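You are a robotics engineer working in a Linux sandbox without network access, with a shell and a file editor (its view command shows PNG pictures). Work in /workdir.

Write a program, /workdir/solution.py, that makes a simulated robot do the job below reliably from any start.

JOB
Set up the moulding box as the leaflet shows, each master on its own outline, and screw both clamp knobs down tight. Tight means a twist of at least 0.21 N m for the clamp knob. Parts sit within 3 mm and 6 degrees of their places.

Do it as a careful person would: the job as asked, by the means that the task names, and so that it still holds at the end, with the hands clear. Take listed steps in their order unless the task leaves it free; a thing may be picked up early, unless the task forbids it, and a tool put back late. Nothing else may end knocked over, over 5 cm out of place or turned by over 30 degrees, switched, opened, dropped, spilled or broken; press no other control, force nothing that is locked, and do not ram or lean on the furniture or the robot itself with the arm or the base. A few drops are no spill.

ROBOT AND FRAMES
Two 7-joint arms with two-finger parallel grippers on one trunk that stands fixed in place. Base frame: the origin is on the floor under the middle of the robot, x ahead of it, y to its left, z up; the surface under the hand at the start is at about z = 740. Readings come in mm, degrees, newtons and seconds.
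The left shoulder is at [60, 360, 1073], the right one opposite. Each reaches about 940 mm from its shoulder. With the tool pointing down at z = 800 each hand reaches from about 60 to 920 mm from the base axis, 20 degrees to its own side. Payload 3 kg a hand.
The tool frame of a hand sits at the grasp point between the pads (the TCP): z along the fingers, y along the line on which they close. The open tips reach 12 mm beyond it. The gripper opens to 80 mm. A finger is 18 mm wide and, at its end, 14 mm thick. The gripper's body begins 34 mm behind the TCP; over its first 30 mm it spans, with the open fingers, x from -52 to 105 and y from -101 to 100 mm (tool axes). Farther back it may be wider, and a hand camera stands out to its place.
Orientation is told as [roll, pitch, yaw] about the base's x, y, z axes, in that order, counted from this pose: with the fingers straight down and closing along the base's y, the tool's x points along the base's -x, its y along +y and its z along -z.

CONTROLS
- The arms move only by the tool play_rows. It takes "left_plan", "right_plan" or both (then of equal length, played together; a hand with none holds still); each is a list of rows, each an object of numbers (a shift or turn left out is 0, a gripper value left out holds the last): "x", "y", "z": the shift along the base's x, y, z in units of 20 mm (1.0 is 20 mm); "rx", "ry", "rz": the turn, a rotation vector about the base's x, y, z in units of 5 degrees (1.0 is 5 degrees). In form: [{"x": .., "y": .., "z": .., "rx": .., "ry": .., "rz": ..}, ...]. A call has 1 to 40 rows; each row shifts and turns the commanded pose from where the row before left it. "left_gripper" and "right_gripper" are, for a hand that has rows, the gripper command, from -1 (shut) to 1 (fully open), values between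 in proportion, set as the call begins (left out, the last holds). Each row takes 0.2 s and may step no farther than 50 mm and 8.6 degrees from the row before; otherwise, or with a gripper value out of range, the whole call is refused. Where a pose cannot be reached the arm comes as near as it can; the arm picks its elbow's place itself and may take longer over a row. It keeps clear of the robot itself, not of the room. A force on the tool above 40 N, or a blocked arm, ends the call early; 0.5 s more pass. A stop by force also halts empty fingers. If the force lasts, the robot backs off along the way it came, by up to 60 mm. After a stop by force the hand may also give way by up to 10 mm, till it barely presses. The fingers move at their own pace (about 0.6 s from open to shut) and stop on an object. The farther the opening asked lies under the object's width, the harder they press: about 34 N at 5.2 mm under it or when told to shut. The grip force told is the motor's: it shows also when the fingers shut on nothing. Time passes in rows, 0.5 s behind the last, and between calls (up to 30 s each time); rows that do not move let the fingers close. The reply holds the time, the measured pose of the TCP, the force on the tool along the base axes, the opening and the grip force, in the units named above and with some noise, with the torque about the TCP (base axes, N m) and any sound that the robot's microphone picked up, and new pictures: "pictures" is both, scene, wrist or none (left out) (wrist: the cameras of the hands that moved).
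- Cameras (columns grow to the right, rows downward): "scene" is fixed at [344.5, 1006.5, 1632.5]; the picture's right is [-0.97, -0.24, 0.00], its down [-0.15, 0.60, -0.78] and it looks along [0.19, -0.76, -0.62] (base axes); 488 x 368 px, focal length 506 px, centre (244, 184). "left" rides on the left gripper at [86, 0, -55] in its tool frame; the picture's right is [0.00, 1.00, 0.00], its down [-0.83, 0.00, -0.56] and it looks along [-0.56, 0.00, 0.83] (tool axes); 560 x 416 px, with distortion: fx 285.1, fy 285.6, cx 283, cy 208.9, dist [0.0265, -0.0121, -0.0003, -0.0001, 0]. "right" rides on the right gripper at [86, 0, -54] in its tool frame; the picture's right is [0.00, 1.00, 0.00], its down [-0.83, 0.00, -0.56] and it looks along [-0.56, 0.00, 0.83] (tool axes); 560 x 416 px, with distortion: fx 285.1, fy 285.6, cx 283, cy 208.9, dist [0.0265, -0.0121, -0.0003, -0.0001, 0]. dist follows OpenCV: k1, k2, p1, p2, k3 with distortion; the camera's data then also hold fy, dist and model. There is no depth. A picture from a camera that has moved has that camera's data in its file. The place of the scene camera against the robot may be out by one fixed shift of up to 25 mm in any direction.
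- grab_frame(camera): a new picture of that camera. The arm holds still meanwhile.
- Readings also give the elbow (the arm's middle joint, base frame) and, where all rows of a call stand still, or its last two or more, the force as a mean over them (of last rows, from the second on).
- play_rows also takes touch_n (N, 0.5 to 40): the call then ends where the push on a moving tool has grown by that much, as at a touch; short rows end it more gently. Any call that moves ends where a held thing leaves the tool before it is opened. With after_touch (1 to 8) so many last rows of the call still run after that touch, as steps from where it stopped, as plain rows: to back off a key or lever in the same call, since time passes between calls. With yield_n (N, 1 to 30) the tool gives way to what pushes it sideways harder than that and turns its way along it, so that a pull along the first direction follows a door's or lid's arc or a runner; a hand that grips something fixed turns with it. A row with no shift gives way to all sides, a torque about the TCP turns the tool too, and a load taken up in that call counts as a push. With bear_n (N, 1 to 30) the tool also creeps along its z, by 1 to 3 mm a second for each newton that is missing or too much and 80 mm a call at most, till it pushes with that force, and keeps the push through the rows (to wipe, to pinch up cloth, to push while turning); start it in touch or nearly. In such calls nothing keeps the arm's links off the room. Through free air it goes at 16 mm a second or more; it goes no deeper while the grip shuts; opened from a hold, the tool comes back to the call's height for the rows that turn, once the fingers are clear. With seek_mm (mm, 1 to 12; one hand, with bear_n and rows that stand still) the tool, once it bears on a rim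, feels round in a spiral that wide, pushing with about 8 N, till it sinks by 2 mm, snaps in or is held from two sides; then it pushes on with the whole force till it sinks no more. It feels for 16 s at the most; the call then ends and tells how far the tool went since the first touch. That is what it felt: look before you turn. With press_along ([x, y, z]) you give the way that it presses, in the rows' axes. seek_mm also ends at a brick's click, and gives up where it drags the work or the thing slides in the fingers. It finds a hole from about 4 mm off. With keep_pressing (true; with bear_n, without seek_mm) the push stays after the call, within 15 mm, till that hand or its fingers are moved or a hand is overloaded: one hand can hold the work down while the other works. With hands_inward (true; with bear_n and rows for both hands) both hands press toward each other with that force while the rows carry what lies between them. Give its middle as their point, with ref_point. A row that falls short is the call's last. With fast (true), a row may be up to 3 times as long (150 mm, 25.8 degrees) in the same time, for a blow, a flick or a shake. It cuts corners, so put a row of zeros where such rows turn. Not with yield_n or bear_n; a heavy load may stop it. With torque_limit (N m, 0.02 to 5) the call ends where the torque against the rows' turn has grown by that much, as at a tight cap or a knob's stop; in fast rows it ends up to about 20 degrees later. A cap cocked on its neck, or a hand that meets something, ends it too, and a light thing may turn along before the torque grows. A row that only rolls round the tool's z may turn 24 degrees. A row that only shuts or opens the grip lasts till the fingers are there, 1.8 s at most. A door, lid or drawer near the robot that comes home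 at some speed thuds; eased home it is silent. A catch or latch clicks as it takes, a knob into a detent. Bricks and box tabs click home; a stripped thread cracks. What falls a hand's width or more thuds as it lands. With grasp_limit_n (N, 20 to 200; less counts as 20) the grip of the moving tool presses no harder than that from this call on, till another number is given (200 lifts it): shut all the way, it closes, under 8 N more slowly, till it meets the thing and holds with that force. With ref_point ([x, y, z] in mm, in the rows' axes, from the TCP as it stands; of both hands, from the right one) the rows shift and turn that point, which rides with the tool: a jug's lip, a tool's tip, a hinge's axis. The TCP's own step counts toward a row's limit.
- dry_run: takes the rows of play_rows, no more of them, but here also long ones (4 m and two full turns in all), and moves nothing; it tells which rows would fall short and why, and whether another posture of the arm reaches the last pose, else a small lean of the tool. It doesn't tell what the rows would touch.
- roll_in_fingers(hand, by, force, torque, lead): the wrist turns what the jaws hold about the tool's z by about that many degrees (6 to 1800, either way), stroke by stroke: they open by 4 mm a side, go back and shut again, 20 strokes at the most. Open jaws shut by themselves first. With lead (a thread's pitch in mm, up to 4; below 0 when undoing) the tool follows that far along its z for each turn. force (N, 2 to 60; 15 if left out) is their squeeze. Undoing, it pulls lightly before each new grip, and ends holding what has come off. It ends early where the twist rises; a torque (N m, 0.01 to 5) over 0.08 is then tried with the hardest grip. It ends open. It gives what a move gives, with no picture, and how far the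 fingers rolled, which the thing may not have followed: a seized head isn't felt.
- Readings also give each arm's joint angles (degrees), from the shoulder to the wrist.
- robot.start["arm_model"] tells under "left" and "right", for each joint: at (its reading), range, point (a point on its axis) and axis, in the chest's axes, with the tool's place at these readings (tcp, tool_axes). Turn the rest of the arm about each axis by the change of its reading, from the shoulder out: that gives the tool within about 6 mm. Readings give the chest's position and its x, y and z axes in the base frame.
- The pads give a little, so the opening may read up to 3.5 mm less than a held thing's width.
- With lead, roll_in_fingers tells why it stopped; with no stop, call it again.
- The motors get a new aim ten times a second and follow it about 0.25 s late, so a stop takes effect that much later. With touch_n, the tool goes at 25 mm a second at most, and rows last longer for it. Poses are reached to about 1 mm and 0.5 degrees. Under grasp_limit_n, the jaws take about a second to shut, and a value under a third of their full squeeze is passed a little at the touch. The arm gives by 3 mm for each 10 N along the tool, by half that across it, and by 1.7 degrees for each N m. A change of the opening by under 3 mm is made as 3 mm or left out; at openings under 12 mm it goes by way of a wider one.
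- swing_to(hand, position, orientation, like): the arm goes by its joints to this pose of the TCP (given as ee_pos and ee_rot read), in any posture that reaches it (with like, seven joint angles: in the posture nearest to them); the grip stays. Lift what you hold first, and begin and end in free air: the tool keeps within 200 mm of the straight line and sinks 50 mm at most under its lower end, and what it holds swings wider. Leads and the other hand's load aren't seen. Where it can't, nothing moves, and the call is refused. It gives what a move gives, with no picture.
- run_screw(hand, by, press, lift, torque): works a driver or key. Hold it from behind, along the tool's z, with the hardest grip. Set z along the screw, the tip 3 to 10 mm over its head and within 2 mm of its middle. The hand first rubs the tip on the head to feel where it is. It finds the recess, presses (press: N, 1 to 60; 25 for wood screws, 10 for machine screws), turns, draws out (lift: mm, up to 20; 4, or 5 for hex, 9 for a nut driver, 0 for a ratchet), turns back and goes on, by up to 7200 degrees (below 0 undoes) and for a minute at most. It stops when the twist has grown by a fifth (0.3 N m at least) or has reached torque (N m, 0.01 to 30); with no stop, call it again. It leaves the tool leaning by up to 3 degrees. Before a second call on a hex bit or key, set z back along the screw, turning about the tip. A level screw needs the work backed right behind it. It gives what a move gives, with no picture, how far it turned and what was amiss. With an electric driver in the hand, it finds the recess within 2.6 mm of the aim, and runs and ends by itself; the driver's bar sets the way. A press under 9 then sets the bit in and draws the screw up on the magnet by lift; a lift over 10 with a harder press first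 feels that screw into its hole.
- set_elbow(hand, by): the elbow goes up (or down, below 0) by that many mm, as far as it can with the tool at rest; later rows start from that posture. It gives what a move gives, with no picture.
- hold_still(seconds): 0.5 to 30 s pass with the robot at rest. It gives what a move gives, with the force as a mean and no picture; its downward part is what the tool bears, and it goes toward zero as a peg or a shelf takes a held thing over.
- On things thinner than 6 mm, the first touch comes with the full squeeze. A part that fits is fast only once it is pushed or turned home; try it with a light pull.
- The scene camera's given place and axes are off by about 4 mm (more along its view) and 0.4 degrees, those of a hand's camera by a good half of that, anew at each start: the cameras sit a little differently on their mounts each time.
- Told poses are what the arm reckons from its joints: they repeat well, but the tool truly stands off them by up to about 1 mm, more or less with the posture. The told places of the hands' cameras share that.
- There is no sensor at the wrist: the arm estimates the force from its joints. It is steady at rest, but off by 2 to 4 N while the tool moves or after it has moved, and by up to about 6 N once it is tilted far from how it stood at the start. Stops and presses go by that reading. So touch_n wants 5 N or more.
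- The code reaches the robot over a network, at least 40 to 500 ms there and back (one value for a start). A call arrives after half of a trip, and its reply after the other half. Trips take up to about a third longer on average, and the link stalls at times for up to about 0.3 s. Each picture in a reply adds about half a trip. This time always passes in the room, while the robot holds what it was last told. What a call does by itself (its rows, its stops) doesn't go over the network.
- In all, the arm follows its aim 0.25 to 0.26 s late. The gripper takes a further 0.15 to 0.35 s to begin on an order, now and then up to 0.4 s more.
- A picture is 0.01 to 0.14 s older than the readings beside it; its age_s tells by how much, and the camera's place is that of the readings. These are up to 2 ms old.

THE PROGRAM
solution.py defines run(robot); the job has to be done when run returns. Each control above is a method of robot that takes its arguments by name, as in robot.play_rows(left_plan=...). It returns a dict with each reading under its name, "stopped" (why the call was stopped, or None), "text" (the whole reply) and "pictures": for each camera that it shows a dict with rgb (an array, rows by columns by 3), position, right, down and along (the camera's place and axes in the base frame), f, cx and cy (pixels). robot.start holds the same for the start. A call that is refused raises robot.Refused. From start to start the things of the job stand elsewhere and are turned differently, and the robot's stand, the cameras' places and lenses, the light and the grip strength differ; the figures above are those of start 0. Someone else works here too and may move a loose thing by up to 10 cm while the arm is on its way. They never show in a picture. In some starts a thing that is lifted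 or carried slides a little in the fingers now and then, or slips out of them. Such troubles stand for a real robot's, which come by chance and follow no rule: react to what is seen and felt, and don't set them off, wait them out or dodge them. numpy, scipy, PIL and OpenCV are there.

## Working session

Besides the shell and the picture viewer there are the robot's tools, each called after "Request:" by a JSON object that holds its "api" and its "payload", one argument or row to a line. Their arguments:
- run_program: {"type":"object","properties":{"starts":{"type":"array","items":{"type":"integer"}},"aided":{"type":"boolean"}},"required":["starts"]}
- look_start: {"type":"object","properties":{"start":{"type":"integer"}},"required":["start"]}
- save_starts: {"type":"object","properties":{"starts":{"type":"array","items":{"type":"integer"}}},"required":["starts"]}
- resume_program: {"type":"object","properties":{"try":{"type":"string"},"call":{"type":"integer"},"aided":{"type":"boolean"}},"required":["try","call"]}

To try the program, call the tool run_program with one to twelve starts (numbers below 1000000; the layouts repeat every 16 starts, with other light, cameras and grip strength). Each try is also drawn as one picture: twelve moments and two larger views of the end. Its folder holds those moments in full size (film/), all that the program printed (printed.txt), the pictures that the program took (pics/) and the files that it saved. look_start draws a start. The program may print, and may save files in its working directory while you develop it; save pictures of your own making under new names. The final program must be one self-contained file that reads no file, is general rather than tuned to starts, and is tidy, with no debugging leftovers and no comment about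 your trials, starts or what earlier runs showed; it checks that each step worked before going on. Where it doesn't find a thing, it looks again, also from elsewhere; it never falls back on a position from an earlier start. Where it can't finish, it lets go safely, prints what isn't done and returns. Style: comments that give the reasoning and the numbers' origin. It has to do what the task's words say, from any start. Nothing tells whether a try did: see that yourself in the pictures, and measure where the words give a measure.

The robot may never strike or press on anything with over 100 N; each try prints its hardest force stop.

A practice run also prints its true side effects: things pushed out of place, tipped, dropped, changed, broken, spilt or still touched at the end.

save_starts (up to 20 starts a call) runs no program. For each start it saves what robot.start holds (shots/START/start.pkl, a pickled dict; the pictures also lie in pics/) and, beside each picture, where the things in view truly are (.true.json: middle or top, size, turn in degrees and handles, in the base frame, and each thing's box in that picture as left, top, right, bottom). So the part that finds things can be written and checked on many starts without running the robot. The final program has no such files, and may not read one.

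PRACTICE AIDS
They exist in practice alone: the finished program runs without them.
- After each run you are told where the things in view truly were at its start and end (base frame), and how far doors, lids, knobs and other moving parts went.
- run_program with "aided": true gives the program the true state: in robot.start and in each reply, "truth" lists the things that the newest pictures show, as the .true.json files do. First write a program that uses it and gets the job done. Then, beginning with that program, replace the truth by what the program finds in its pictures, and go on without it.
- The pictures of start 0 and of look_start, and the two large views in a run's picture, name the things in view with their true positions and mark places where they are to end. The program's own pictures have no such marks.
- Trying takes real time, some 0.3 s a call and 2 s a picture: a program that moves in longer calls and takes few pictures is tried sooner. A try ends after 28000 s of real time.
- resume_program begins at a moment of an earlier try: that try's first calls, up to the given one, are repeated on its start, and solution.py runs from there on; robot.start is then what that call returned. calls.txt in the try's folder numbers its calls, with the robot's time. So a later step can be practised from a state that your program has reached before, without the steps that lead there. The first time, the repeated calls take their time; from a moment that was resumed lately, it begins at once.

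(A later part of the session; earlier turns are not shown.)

View /tmp/a.png

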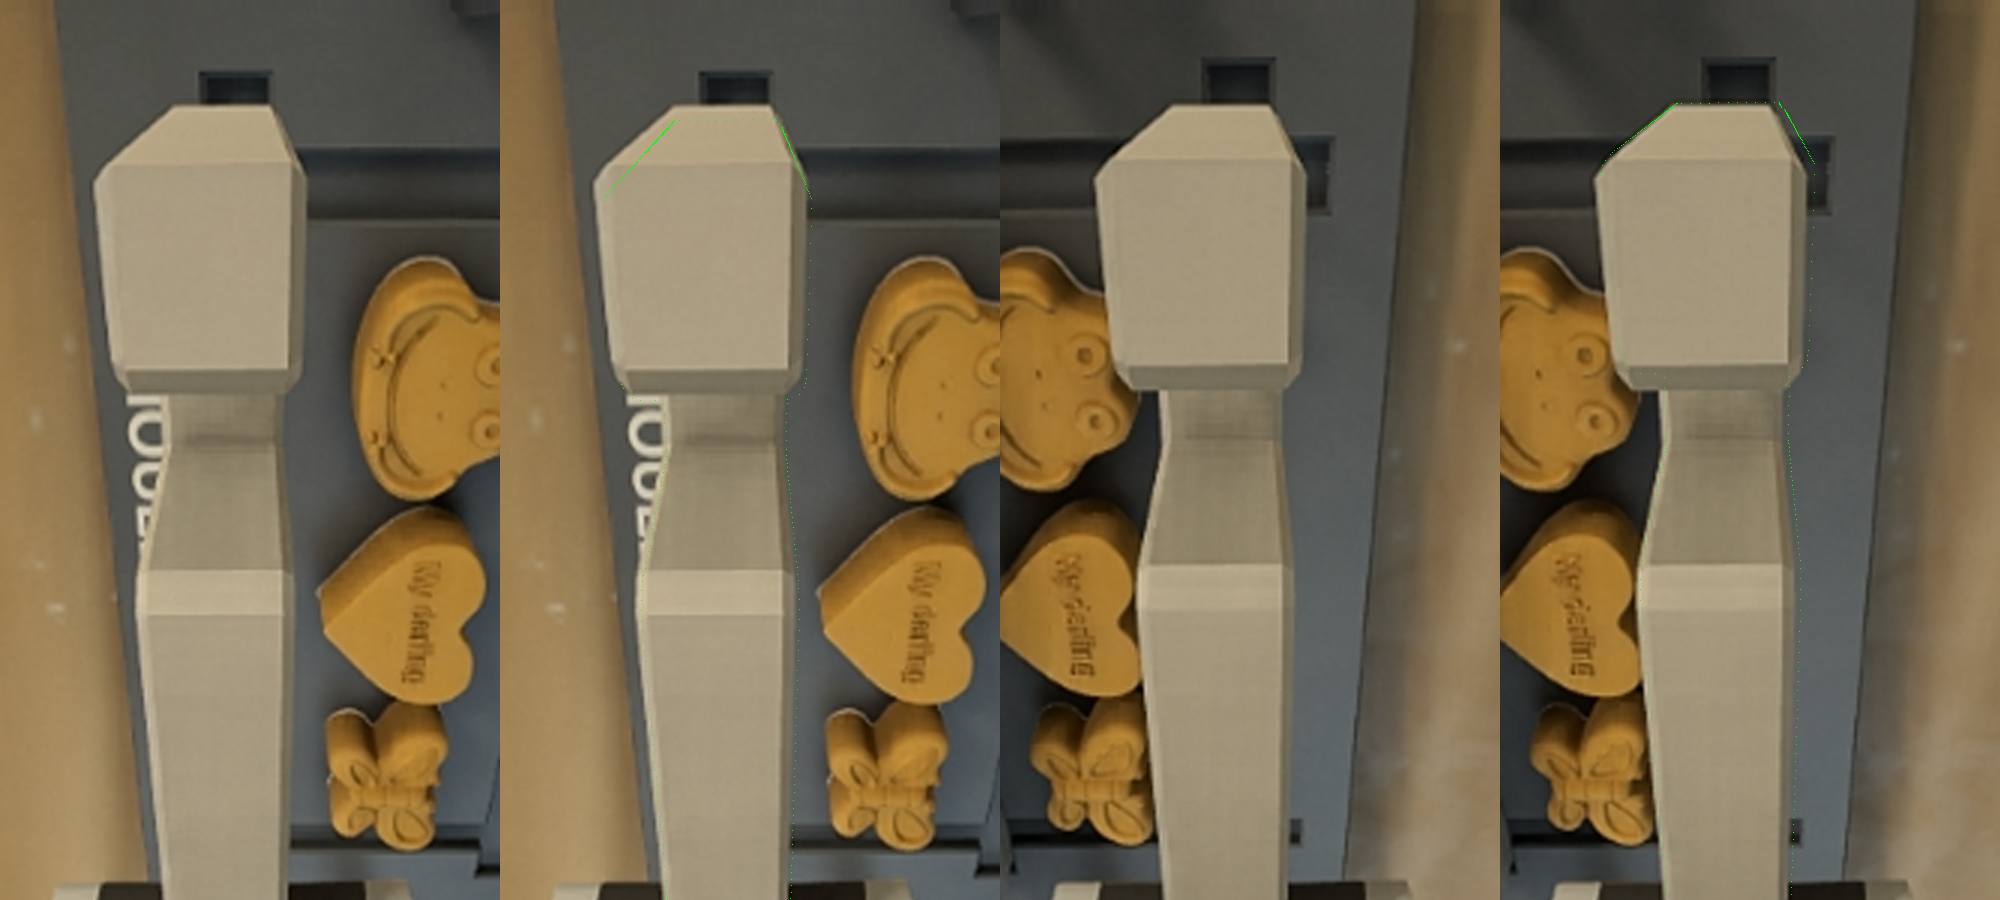

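```bash
cd /workdir && wc -l src/*.py && cat src/a_geometry.py src/b_kit.py
```

```text
  166 src/a_geometry.py
  154 src/b_kit.py
  489 src/c_vision.py
  172 src/d_arm.py
  324 src/e_planning.py
  294 src/f_scene.py
  303 src/g_job.py
    2 src/z_main.py
 1904 total
"""Set up the moulding box.

Lengths are in mm, angles in degrees, poses are 4 x 4 matrices.
"""
import copy
import itertools
from collections import namedtuple

import cv2
import numpy as np
from scipy.ndimage import gaussian_filter, maximum_filter
from scipy.spatial.transform import Rotation


class Trouble(Exception):
    """A step did not go as it should: look again and try again."""


class NotFound(Trouble):
    """A search or a plan came to nothing, which is seldom better the next time."""


# ---------------------------------------------------------------- geometry

TABLE = 740.0  # height of the table top, as the task gives it


def shift(x=0.0, y=0.0, z=0.0):
    pose = np.eye(4)
    pose[:3, 3] = x, y, z
    return pose


def spin(vector):
    """The turn by a rotation vector in degrees."""
    pose = np.eye(4)
    pose[:3, :3] = cv2.Rodrigues(np.radians(np.asarray(vector, float)))[0]
    return pose


def turn(x=0.0, y=0.0, z=0.0):
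    """The turn about the fixed x, y and z axes, in that order."""
    return spin((0, 0, z)) @ spin((0, y, 0)) @ spin((x, 0, 0))


def nudge(six):
    """A small motion from three shifts and a rotation vector."""
    return shift(*six[:3]) @ spin(six[3:])


def turn_between(a, b):
    """The rotation vector, in base axes, that takes pose a to pose b."""
    return np.degrees(Rotation.from_matrix(b[:3, :3] @ a[:3, :3].T).as_rotvec())


def invert(pose):
    return np.linalg.inv(pose)


def moved(pose, points):
    return np.asarray(points, float) @ pose[:3, :3].T + pose[:3, 3]


def upended(up):
    """The least turn after which this direction of a thing points up."""
    pose = np.eye(4)
    pose[:3, :3] = Rotation.align_vectors([(0, 0, 1)], [up])[0].as_matrix()
    return pose


def about(point, motion):
    """The motion, with its turn taken about this point."""
    return shift(*point) @ motion @ shift(*-np.asarray(point))


def apart(a, b):
    """The distance and the angle between two poses."""
    return length(a[:3, 3] - b[:3, 3]), length(turn_between(a, b))


def tilt(pose):
    return np.degrees(np.arccos(np.clip(pose[2, 2], -1, 1)))


def heading(pose):
    return np.degrees(np.arctan2(pose[1, 0], pose[0, 0]))


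def wrap(angle, period=360.0):
    return (angle + period / 2) % period - period / 2


def length(vector):
    return float(np.linalg.norm(vector))


def unit(vector):
    return vector / (length(vector) + 1e-9)


def ramp(value, low, high):
    """0 at low, 1 at high, linear in between."""
    return np.clip((value - low) / (high - low), 0, 1)


def rectangle(x0, x1, y0, y1):
    return np.array([[x0, y0], [x1, y0], [x1, y1], [x0, y1]], float)


def circle(radius, x=0.0, lobes=0.0, corners=16):
    """A round outline about (x, 0), with six lobes of the given height."""
    angle = np.linspace(0, 2 * np.pi, corners, endpoint=False)
    radius = radius + lobes * np.cos(6 * angle)
    return np.c_[x + radius * np.cos(angle), radius * np.sin(angle)]


def inset(outline, by):
    """The anticlockwise outline drawn inward by so much."""
    side = np.roll(outline, -1, 0) - outline
    side /= np.linalg.norm(side, axis=1)[:, None]
    after = side[:, ::-1] * (-1, 1)
    before = np.roll(after, 1, 0)
    return outline + by * (after + before) / (1 + (after * before).sum(1))[:, None]


def loft(outline, *levels, pose=np.eye(4)):
    """A solid as a stack of rings: the outline at each (height, inset)."""
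    rings = [np.c_[inset(outline, by), np.full(len(outline), z)] for z, by in levels]
    return moved(pose, rings)


def prism(outline, bottom, top):
    return loft(outline, (bottom, 0), (top, 0))


def along_lines(starts, ends, spacing):
    """Evenly spread points on line segments, and the step vector at each."""
    points, steps = [], []
    for start, end in zip(starts, ends):
        count = max(1, round(length(end - start) / spacing))
        step = (end - start) / count
        points.append(start + np.outer(np.arange(count) + 0.5, step))
        steps.append(np.tile(step, (count, 1)))
    return np.vstack(points), np.vstack(steps)


def edge_points(solids, spacing):
    """Points and steps along all edges of some solids."""
    starts, ends = [], []
    for rings in solids:
        starts += [rings.reshape(-1, 3), rings[:-1].reshape(-1, 3)]
        ends += [np.roll(rings, -1, 1).reshape(-1, 3), rings[1:].reshape(-1, 3)]
    return along_lines(np.vstack(starts), np.vstack(ends), spacing)


def skin_points(rings, spacing=6.0):
    """Points all over a solid, too close together for a finger to pass between."""
    points = [edge_points([rings], spacing / 2)[0]]
    for ring in (rings[0], rings[-1]):
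        middle = ring.mean(0)
        axes = np.linalg.svd(ring - middle)[2][:2]
        flat = ((ring - middle) @ axes.T).astype(np.float32)
        grid = itertools.product(*map(np.arange, flat.min(0), flat.max(0), (spacing,) * 2))
        points += [middle + np.array(spot) @ axes for spot in grid
                   if cv2.pointPolygonTest(flat, tuple(map(float, spot)), False) > 0]
    return np.vstack(points)
# ---------------------------------------------------------------- the kit
# All sizes were measured in rectified close-up pictures of the kit. Each
# shape stands upright in its own frame, with the origin under its middle.


def traced(text):
    return np.array([pair.split(",") for pair in text.split()], float)


# The outlines painted on the board, each about its key. A master is 0.2 mm
# smaller all round than its outline.
OUTLINES = {
    "frog": traced("""
        22.2,0.1 21.2,3.0 15.2,8.5 12.3,14.4 10.4,16.5 8.5,17.3 6.0,17.6 3.2,16.5 0.3,14.7
        -2.2,14.6 -6.4,16.8 -9.1,17.0 -11.3,16.3 -12.8,14.9 -13.6,13.3 -14.7,8.6 -16.2,6.7
        -19.8,3.8 -21.0,2.5 -22.2,-0.3 -22.3,-3.7 -20.6,-7.7 -18.6,-10.0 -16.1,-12.0
        -13.0,-13.5 -8.3,-14.9 -3.0,-15.5 0.3,-15.5 6.3,-14.9 12.4,-13.2 17.6,-10.6
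        19.9,-8.5 21.7,-5.7 22.4,-2.8"""),
    "heart": traced("""
        17.3,14.4 12.7,15.3 8.5,15.0 5.0,13.7 1.5,11.0 -0.3,10.6 -5.3,13.6 -7.8,14.2
        -11.2,14.5 -14.8,13.8 -16.9,12.9 -19.3,11.2 -20.7,9.9 -22.4,6.3 -22.8,3.5
        -21.8,-0.7 -19.0,-4.9 -13.2,-10.6 -1.4,-20.2 0.1,-20.8 1.9,-20.2 14.0,-9.8
        17.5,-6.0 20.1,-2.2 22.0,3.5 21.7,8.8 20.0,11.9"""),
    "butterfly": traced("""
        -20.5,11.3 -21.6,8.9 -21.8,6.9 -20.4,2.9 -18.0,-0.1 -12.0,-3.0 -11.8,-4.3
        -15.4,-6.9 -16.7,-9.4 -16.8,-12.4 -15.5,-14.7 -13.0,-16.4 -10.5,-16.9 -7.9,-16.2
        -5.7,-15.0 -3.1,-12.6 -0.9,-11.7 2.2,-11.9 6.9,-14.4 10.1,-15.3 12.6,-14.9
        14.4,-13.9 16.2,-11.5 16.4,-9.0 15.4,-6.9 12.0,-5.0 12.0,-3.8 16.8,-2.2 19.0,-0.4
        21.6,3.1 22.7,6.8 22.2,9.0 21.0,11.0 19.3,12.4 16.8,13.3 13.8,13.2 8.1,11.5
        4.4,12.8 1.8,9.8 0.1,9.1 -1.9,9.5 -4.1,12.9 -8.0,11.8 -12.2,13.5 -14.8,14.1
        -17.8,13.5"""),
}
KEY_X = {"frog": -54.0, "heart": 0.0, "butterfly": 54.0}
BOARD_TOP, GROOVE_FLOOR = 19.0, 14.0
LONG_GROOVE_Y, END_GROOVE_X, GROOVE_HALF = 39.0, 88.5, 5.8
WALL_HEIGHT = 44.0
STUD_X, STUD_TOP = 118.0, 84.0
HEEL_X, HEEL_TOP = 140.0, 58.0  # the post under a strap's heel, level with the walls
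STRAP_HOLE_X, STRAP_HEIGHT = 2.0, 10.0  # its hole for the stud; its nose points to -x
KNOB_TIGHT = HEEL_TOP + STRAP_HEIGHT  # the height of a knob that is screwed down,
KNOB_LOOSE = KNOB_TIGHT + 7.5  # and of one that rests on the start of the thread


class Shape:
    """The model of one kind of thing.

    symmetry: the turn about z after which it is the same again.
    marks: (rings, the colour within or None) for outlines on its top.
    underside: points within and around a mark that only its underside has.
    """

    def __init__(self, name, colour, solids, symmetry=360, marks=(), underside=(), spacing=0.8):
        self.name, self.colour, self.solids = name, colour, solids
        self.symmetry, self.underside = symmetry, underside
        self.twins = [turn(z=yaw) for yaw in range(0, 360, symmetry)]
        self.corners = np.vstack([rings.reshape(-1, 3) for rings in solids])
        self.bounds = np.stack([self.corners.min(0), self.corners.max(0)], 1)
        self.middle = self.bounds.mean(1)
        self.radius = np.linalg.norm(self.corners - self.middle, axis=1).max()
        self.edges = edge_points(solids, spacing)
        self.skin = np.vstack([skin_points(rings) for rings in solids])
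        self.boxes = np.array([np.c_[rings.min((0, 1)), rings.max((0, 1))] for rings in solids])
        self.marks = [(*along_lines(np.vstack(rings), np.vstack(
            [np.roll(ring, -1, 0) for ring in rings]), spacing), within) for rings, within in marks]


def master(name, *levels):
    """A master, with the dark 17 x 9 pocket for its key underneath."""
    pocket = [(x, y, 0) for x in (-6, -3, 0, 3, 6) for y in (-2.5, 0, 2.5)]
    rim = [(x, y, 0) for x in (-8, -4, 0, 4, 8) for y in (-7, 7)]
    return Shape(name + " master", "ochre", [loft(inset(OUTLINES[name], 0.2), *levels)],
                 underside=(np.array(pocket), np.array(rim)))


def wall(name, colour, half, notch_x, notch_up):
    """A wall 10 thick with two half-lap notches, 11.6 wide, eased at the mouth."""
    profile = [(-half, 0), (half, 0), (half, WALL_HEIGHT)]
    for x in (notch_x, -notch_x):
        profile += [(x + 7.3, WALL_HEIGHT), (x + 5.8, WALL_HEIGHT - 2), (x + 5.8, 21.5),
                    (x - 5.8, 21.5), (x - 5.8, WALL_HEIGHT - 2), (x - 7.3, WALL_HEIGHT)]
    profile = np.array(profile + [(-half, WALL_HEIGHT)], float)
    stand = turn(x=90) if notch_up else shift(z=WALL_HEIGHT) @ turn(x=-90)
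    solid = loft(profile, (-5, 0.5), (-4.5, 0), (4.5, 0), (5, 0.5), pose=stand)
    return Shape(name, colour, [solid], 180)


def knob():
    """A black grip with six lobes on a brass hub."""
    grip = loft(circle(15, lobes=1, corners=48), (5, 0), (16, 0), (17, 1))
    hub, rim = prism(circle(6.5), 0, 5)[0], prism(circle(12), 0, 5)[1]
    return Shape("clamp knob", "black", [grip, prism(circle(9), 0, 5)], 60, underside=(hub, rim))


def board():
    """The plate with its rounded corners, its white outlines and the rims of its grooves."""
    def mirrored(quarter):
        return np.vstack([quarter, quarter[::-1] * (-1, 1), -quarter, quarter[::-1] * (1, -1)])

    def on_top(outline):
        return prism(outline, 0, BOARD_TOP)[1]

    plate = mirrored(circle(6, corners=16)[:5] + (154, 64))
    x0, x1 = END_GROOVE_X - GROOVE_HALF, END_GROOVE_X + GROOVE_HALF
    y0, y1 = LONG_GROOVE_Y - GROOVE_HALF, LONG_GROOVE_Y + GROOVE_HALF
    rims = [rectangle(-x0, x0, -y0, y0), mirrored(np.array(
        [(x1, y0), (106, y0), (106, y1), (x1, y1), (x1, 56), (x0, 56), (x0, y1)]))]
    paint = [OUTLINES[name] + (x, 0) for name, x in KEY_X.items()]
    return Shape("board", "slate", [loft(plate, (0, 0), (BOARD_TOP - 1, 0), (BOARD_TOP, 1))],
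                 marks=[(list(map(on_top, paint)), "paint"), (list(map(on_top, rims)), None)],
                 spacing=1.5)


FROG = master("frog", (0, 0), (15, 0), (16.5, 1))
HEART = master("heart", (0, 0), (16.5, 0), (17.5, 0.8))
BUTTERFLY = master("butterfly", (0, 0), (14, 0), (16, 1.4))
MASTERS = (FROG, HEART, BUTTERFLY)
LONG_WALL = wall("long wall", "white", 105, END_GROOVE_X, True)
END_WALL = wall("end wall", "blue", 55, LONG_GROOVE_Y, False)
WALLS = (LONG_WALL, END_WALL)
STRAP = Shape("clamp strap", "red", [loft(
    traced("34,-13 34,13 -18,13 -34,8 -34,-8 -18,-13"),
    (0, 0.6), (0.6, 0), (STRAP_HEIGHT - 0.6, 0), (STRAP_HEIGHT, 0.6))])
KNOB = knob()
BOARD = board()
POSTS = Shape("posts", None, [
    prism(circle(radius, side * x), BOARD_TOP, top) for side in (-1, 1)
    for radius, x, top in ((4, STUD_X, STUD_TOP), (8, HEEL_X, HEEL_TOP),
                           (3, HEEL_X, HEEL_TOP + 9))], spacing=4)
# An A3 sheet that leans back by 27 degrees; the origin is on its lower edge.
LEAFLET = Shape("leaflet", "paper", [loft(
    rectangle(-210, 210, 0, 297), (-2, 0), (0, 0), pose=turn(x=63))], spacing=3)


class Thing:
    """A shape at a pose."""

    def __init__(self, shape, pose):
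        self.shape, self.pose = shape, pose

    @property
    def middle(self):
        return moved(self.pose, self.shape.middle)

    @property
    def corners(self):
        return moved(self.pose, self.shape.corners)

    @property
    def solids(self):
        return [moved(self.pose, rings) for rings in self.shape.solids]

    def carried(self, pose):
        """The same thing, given that its own pose is told in this frame."""
        return Thing(self.shape, pose @ self.pose)
```

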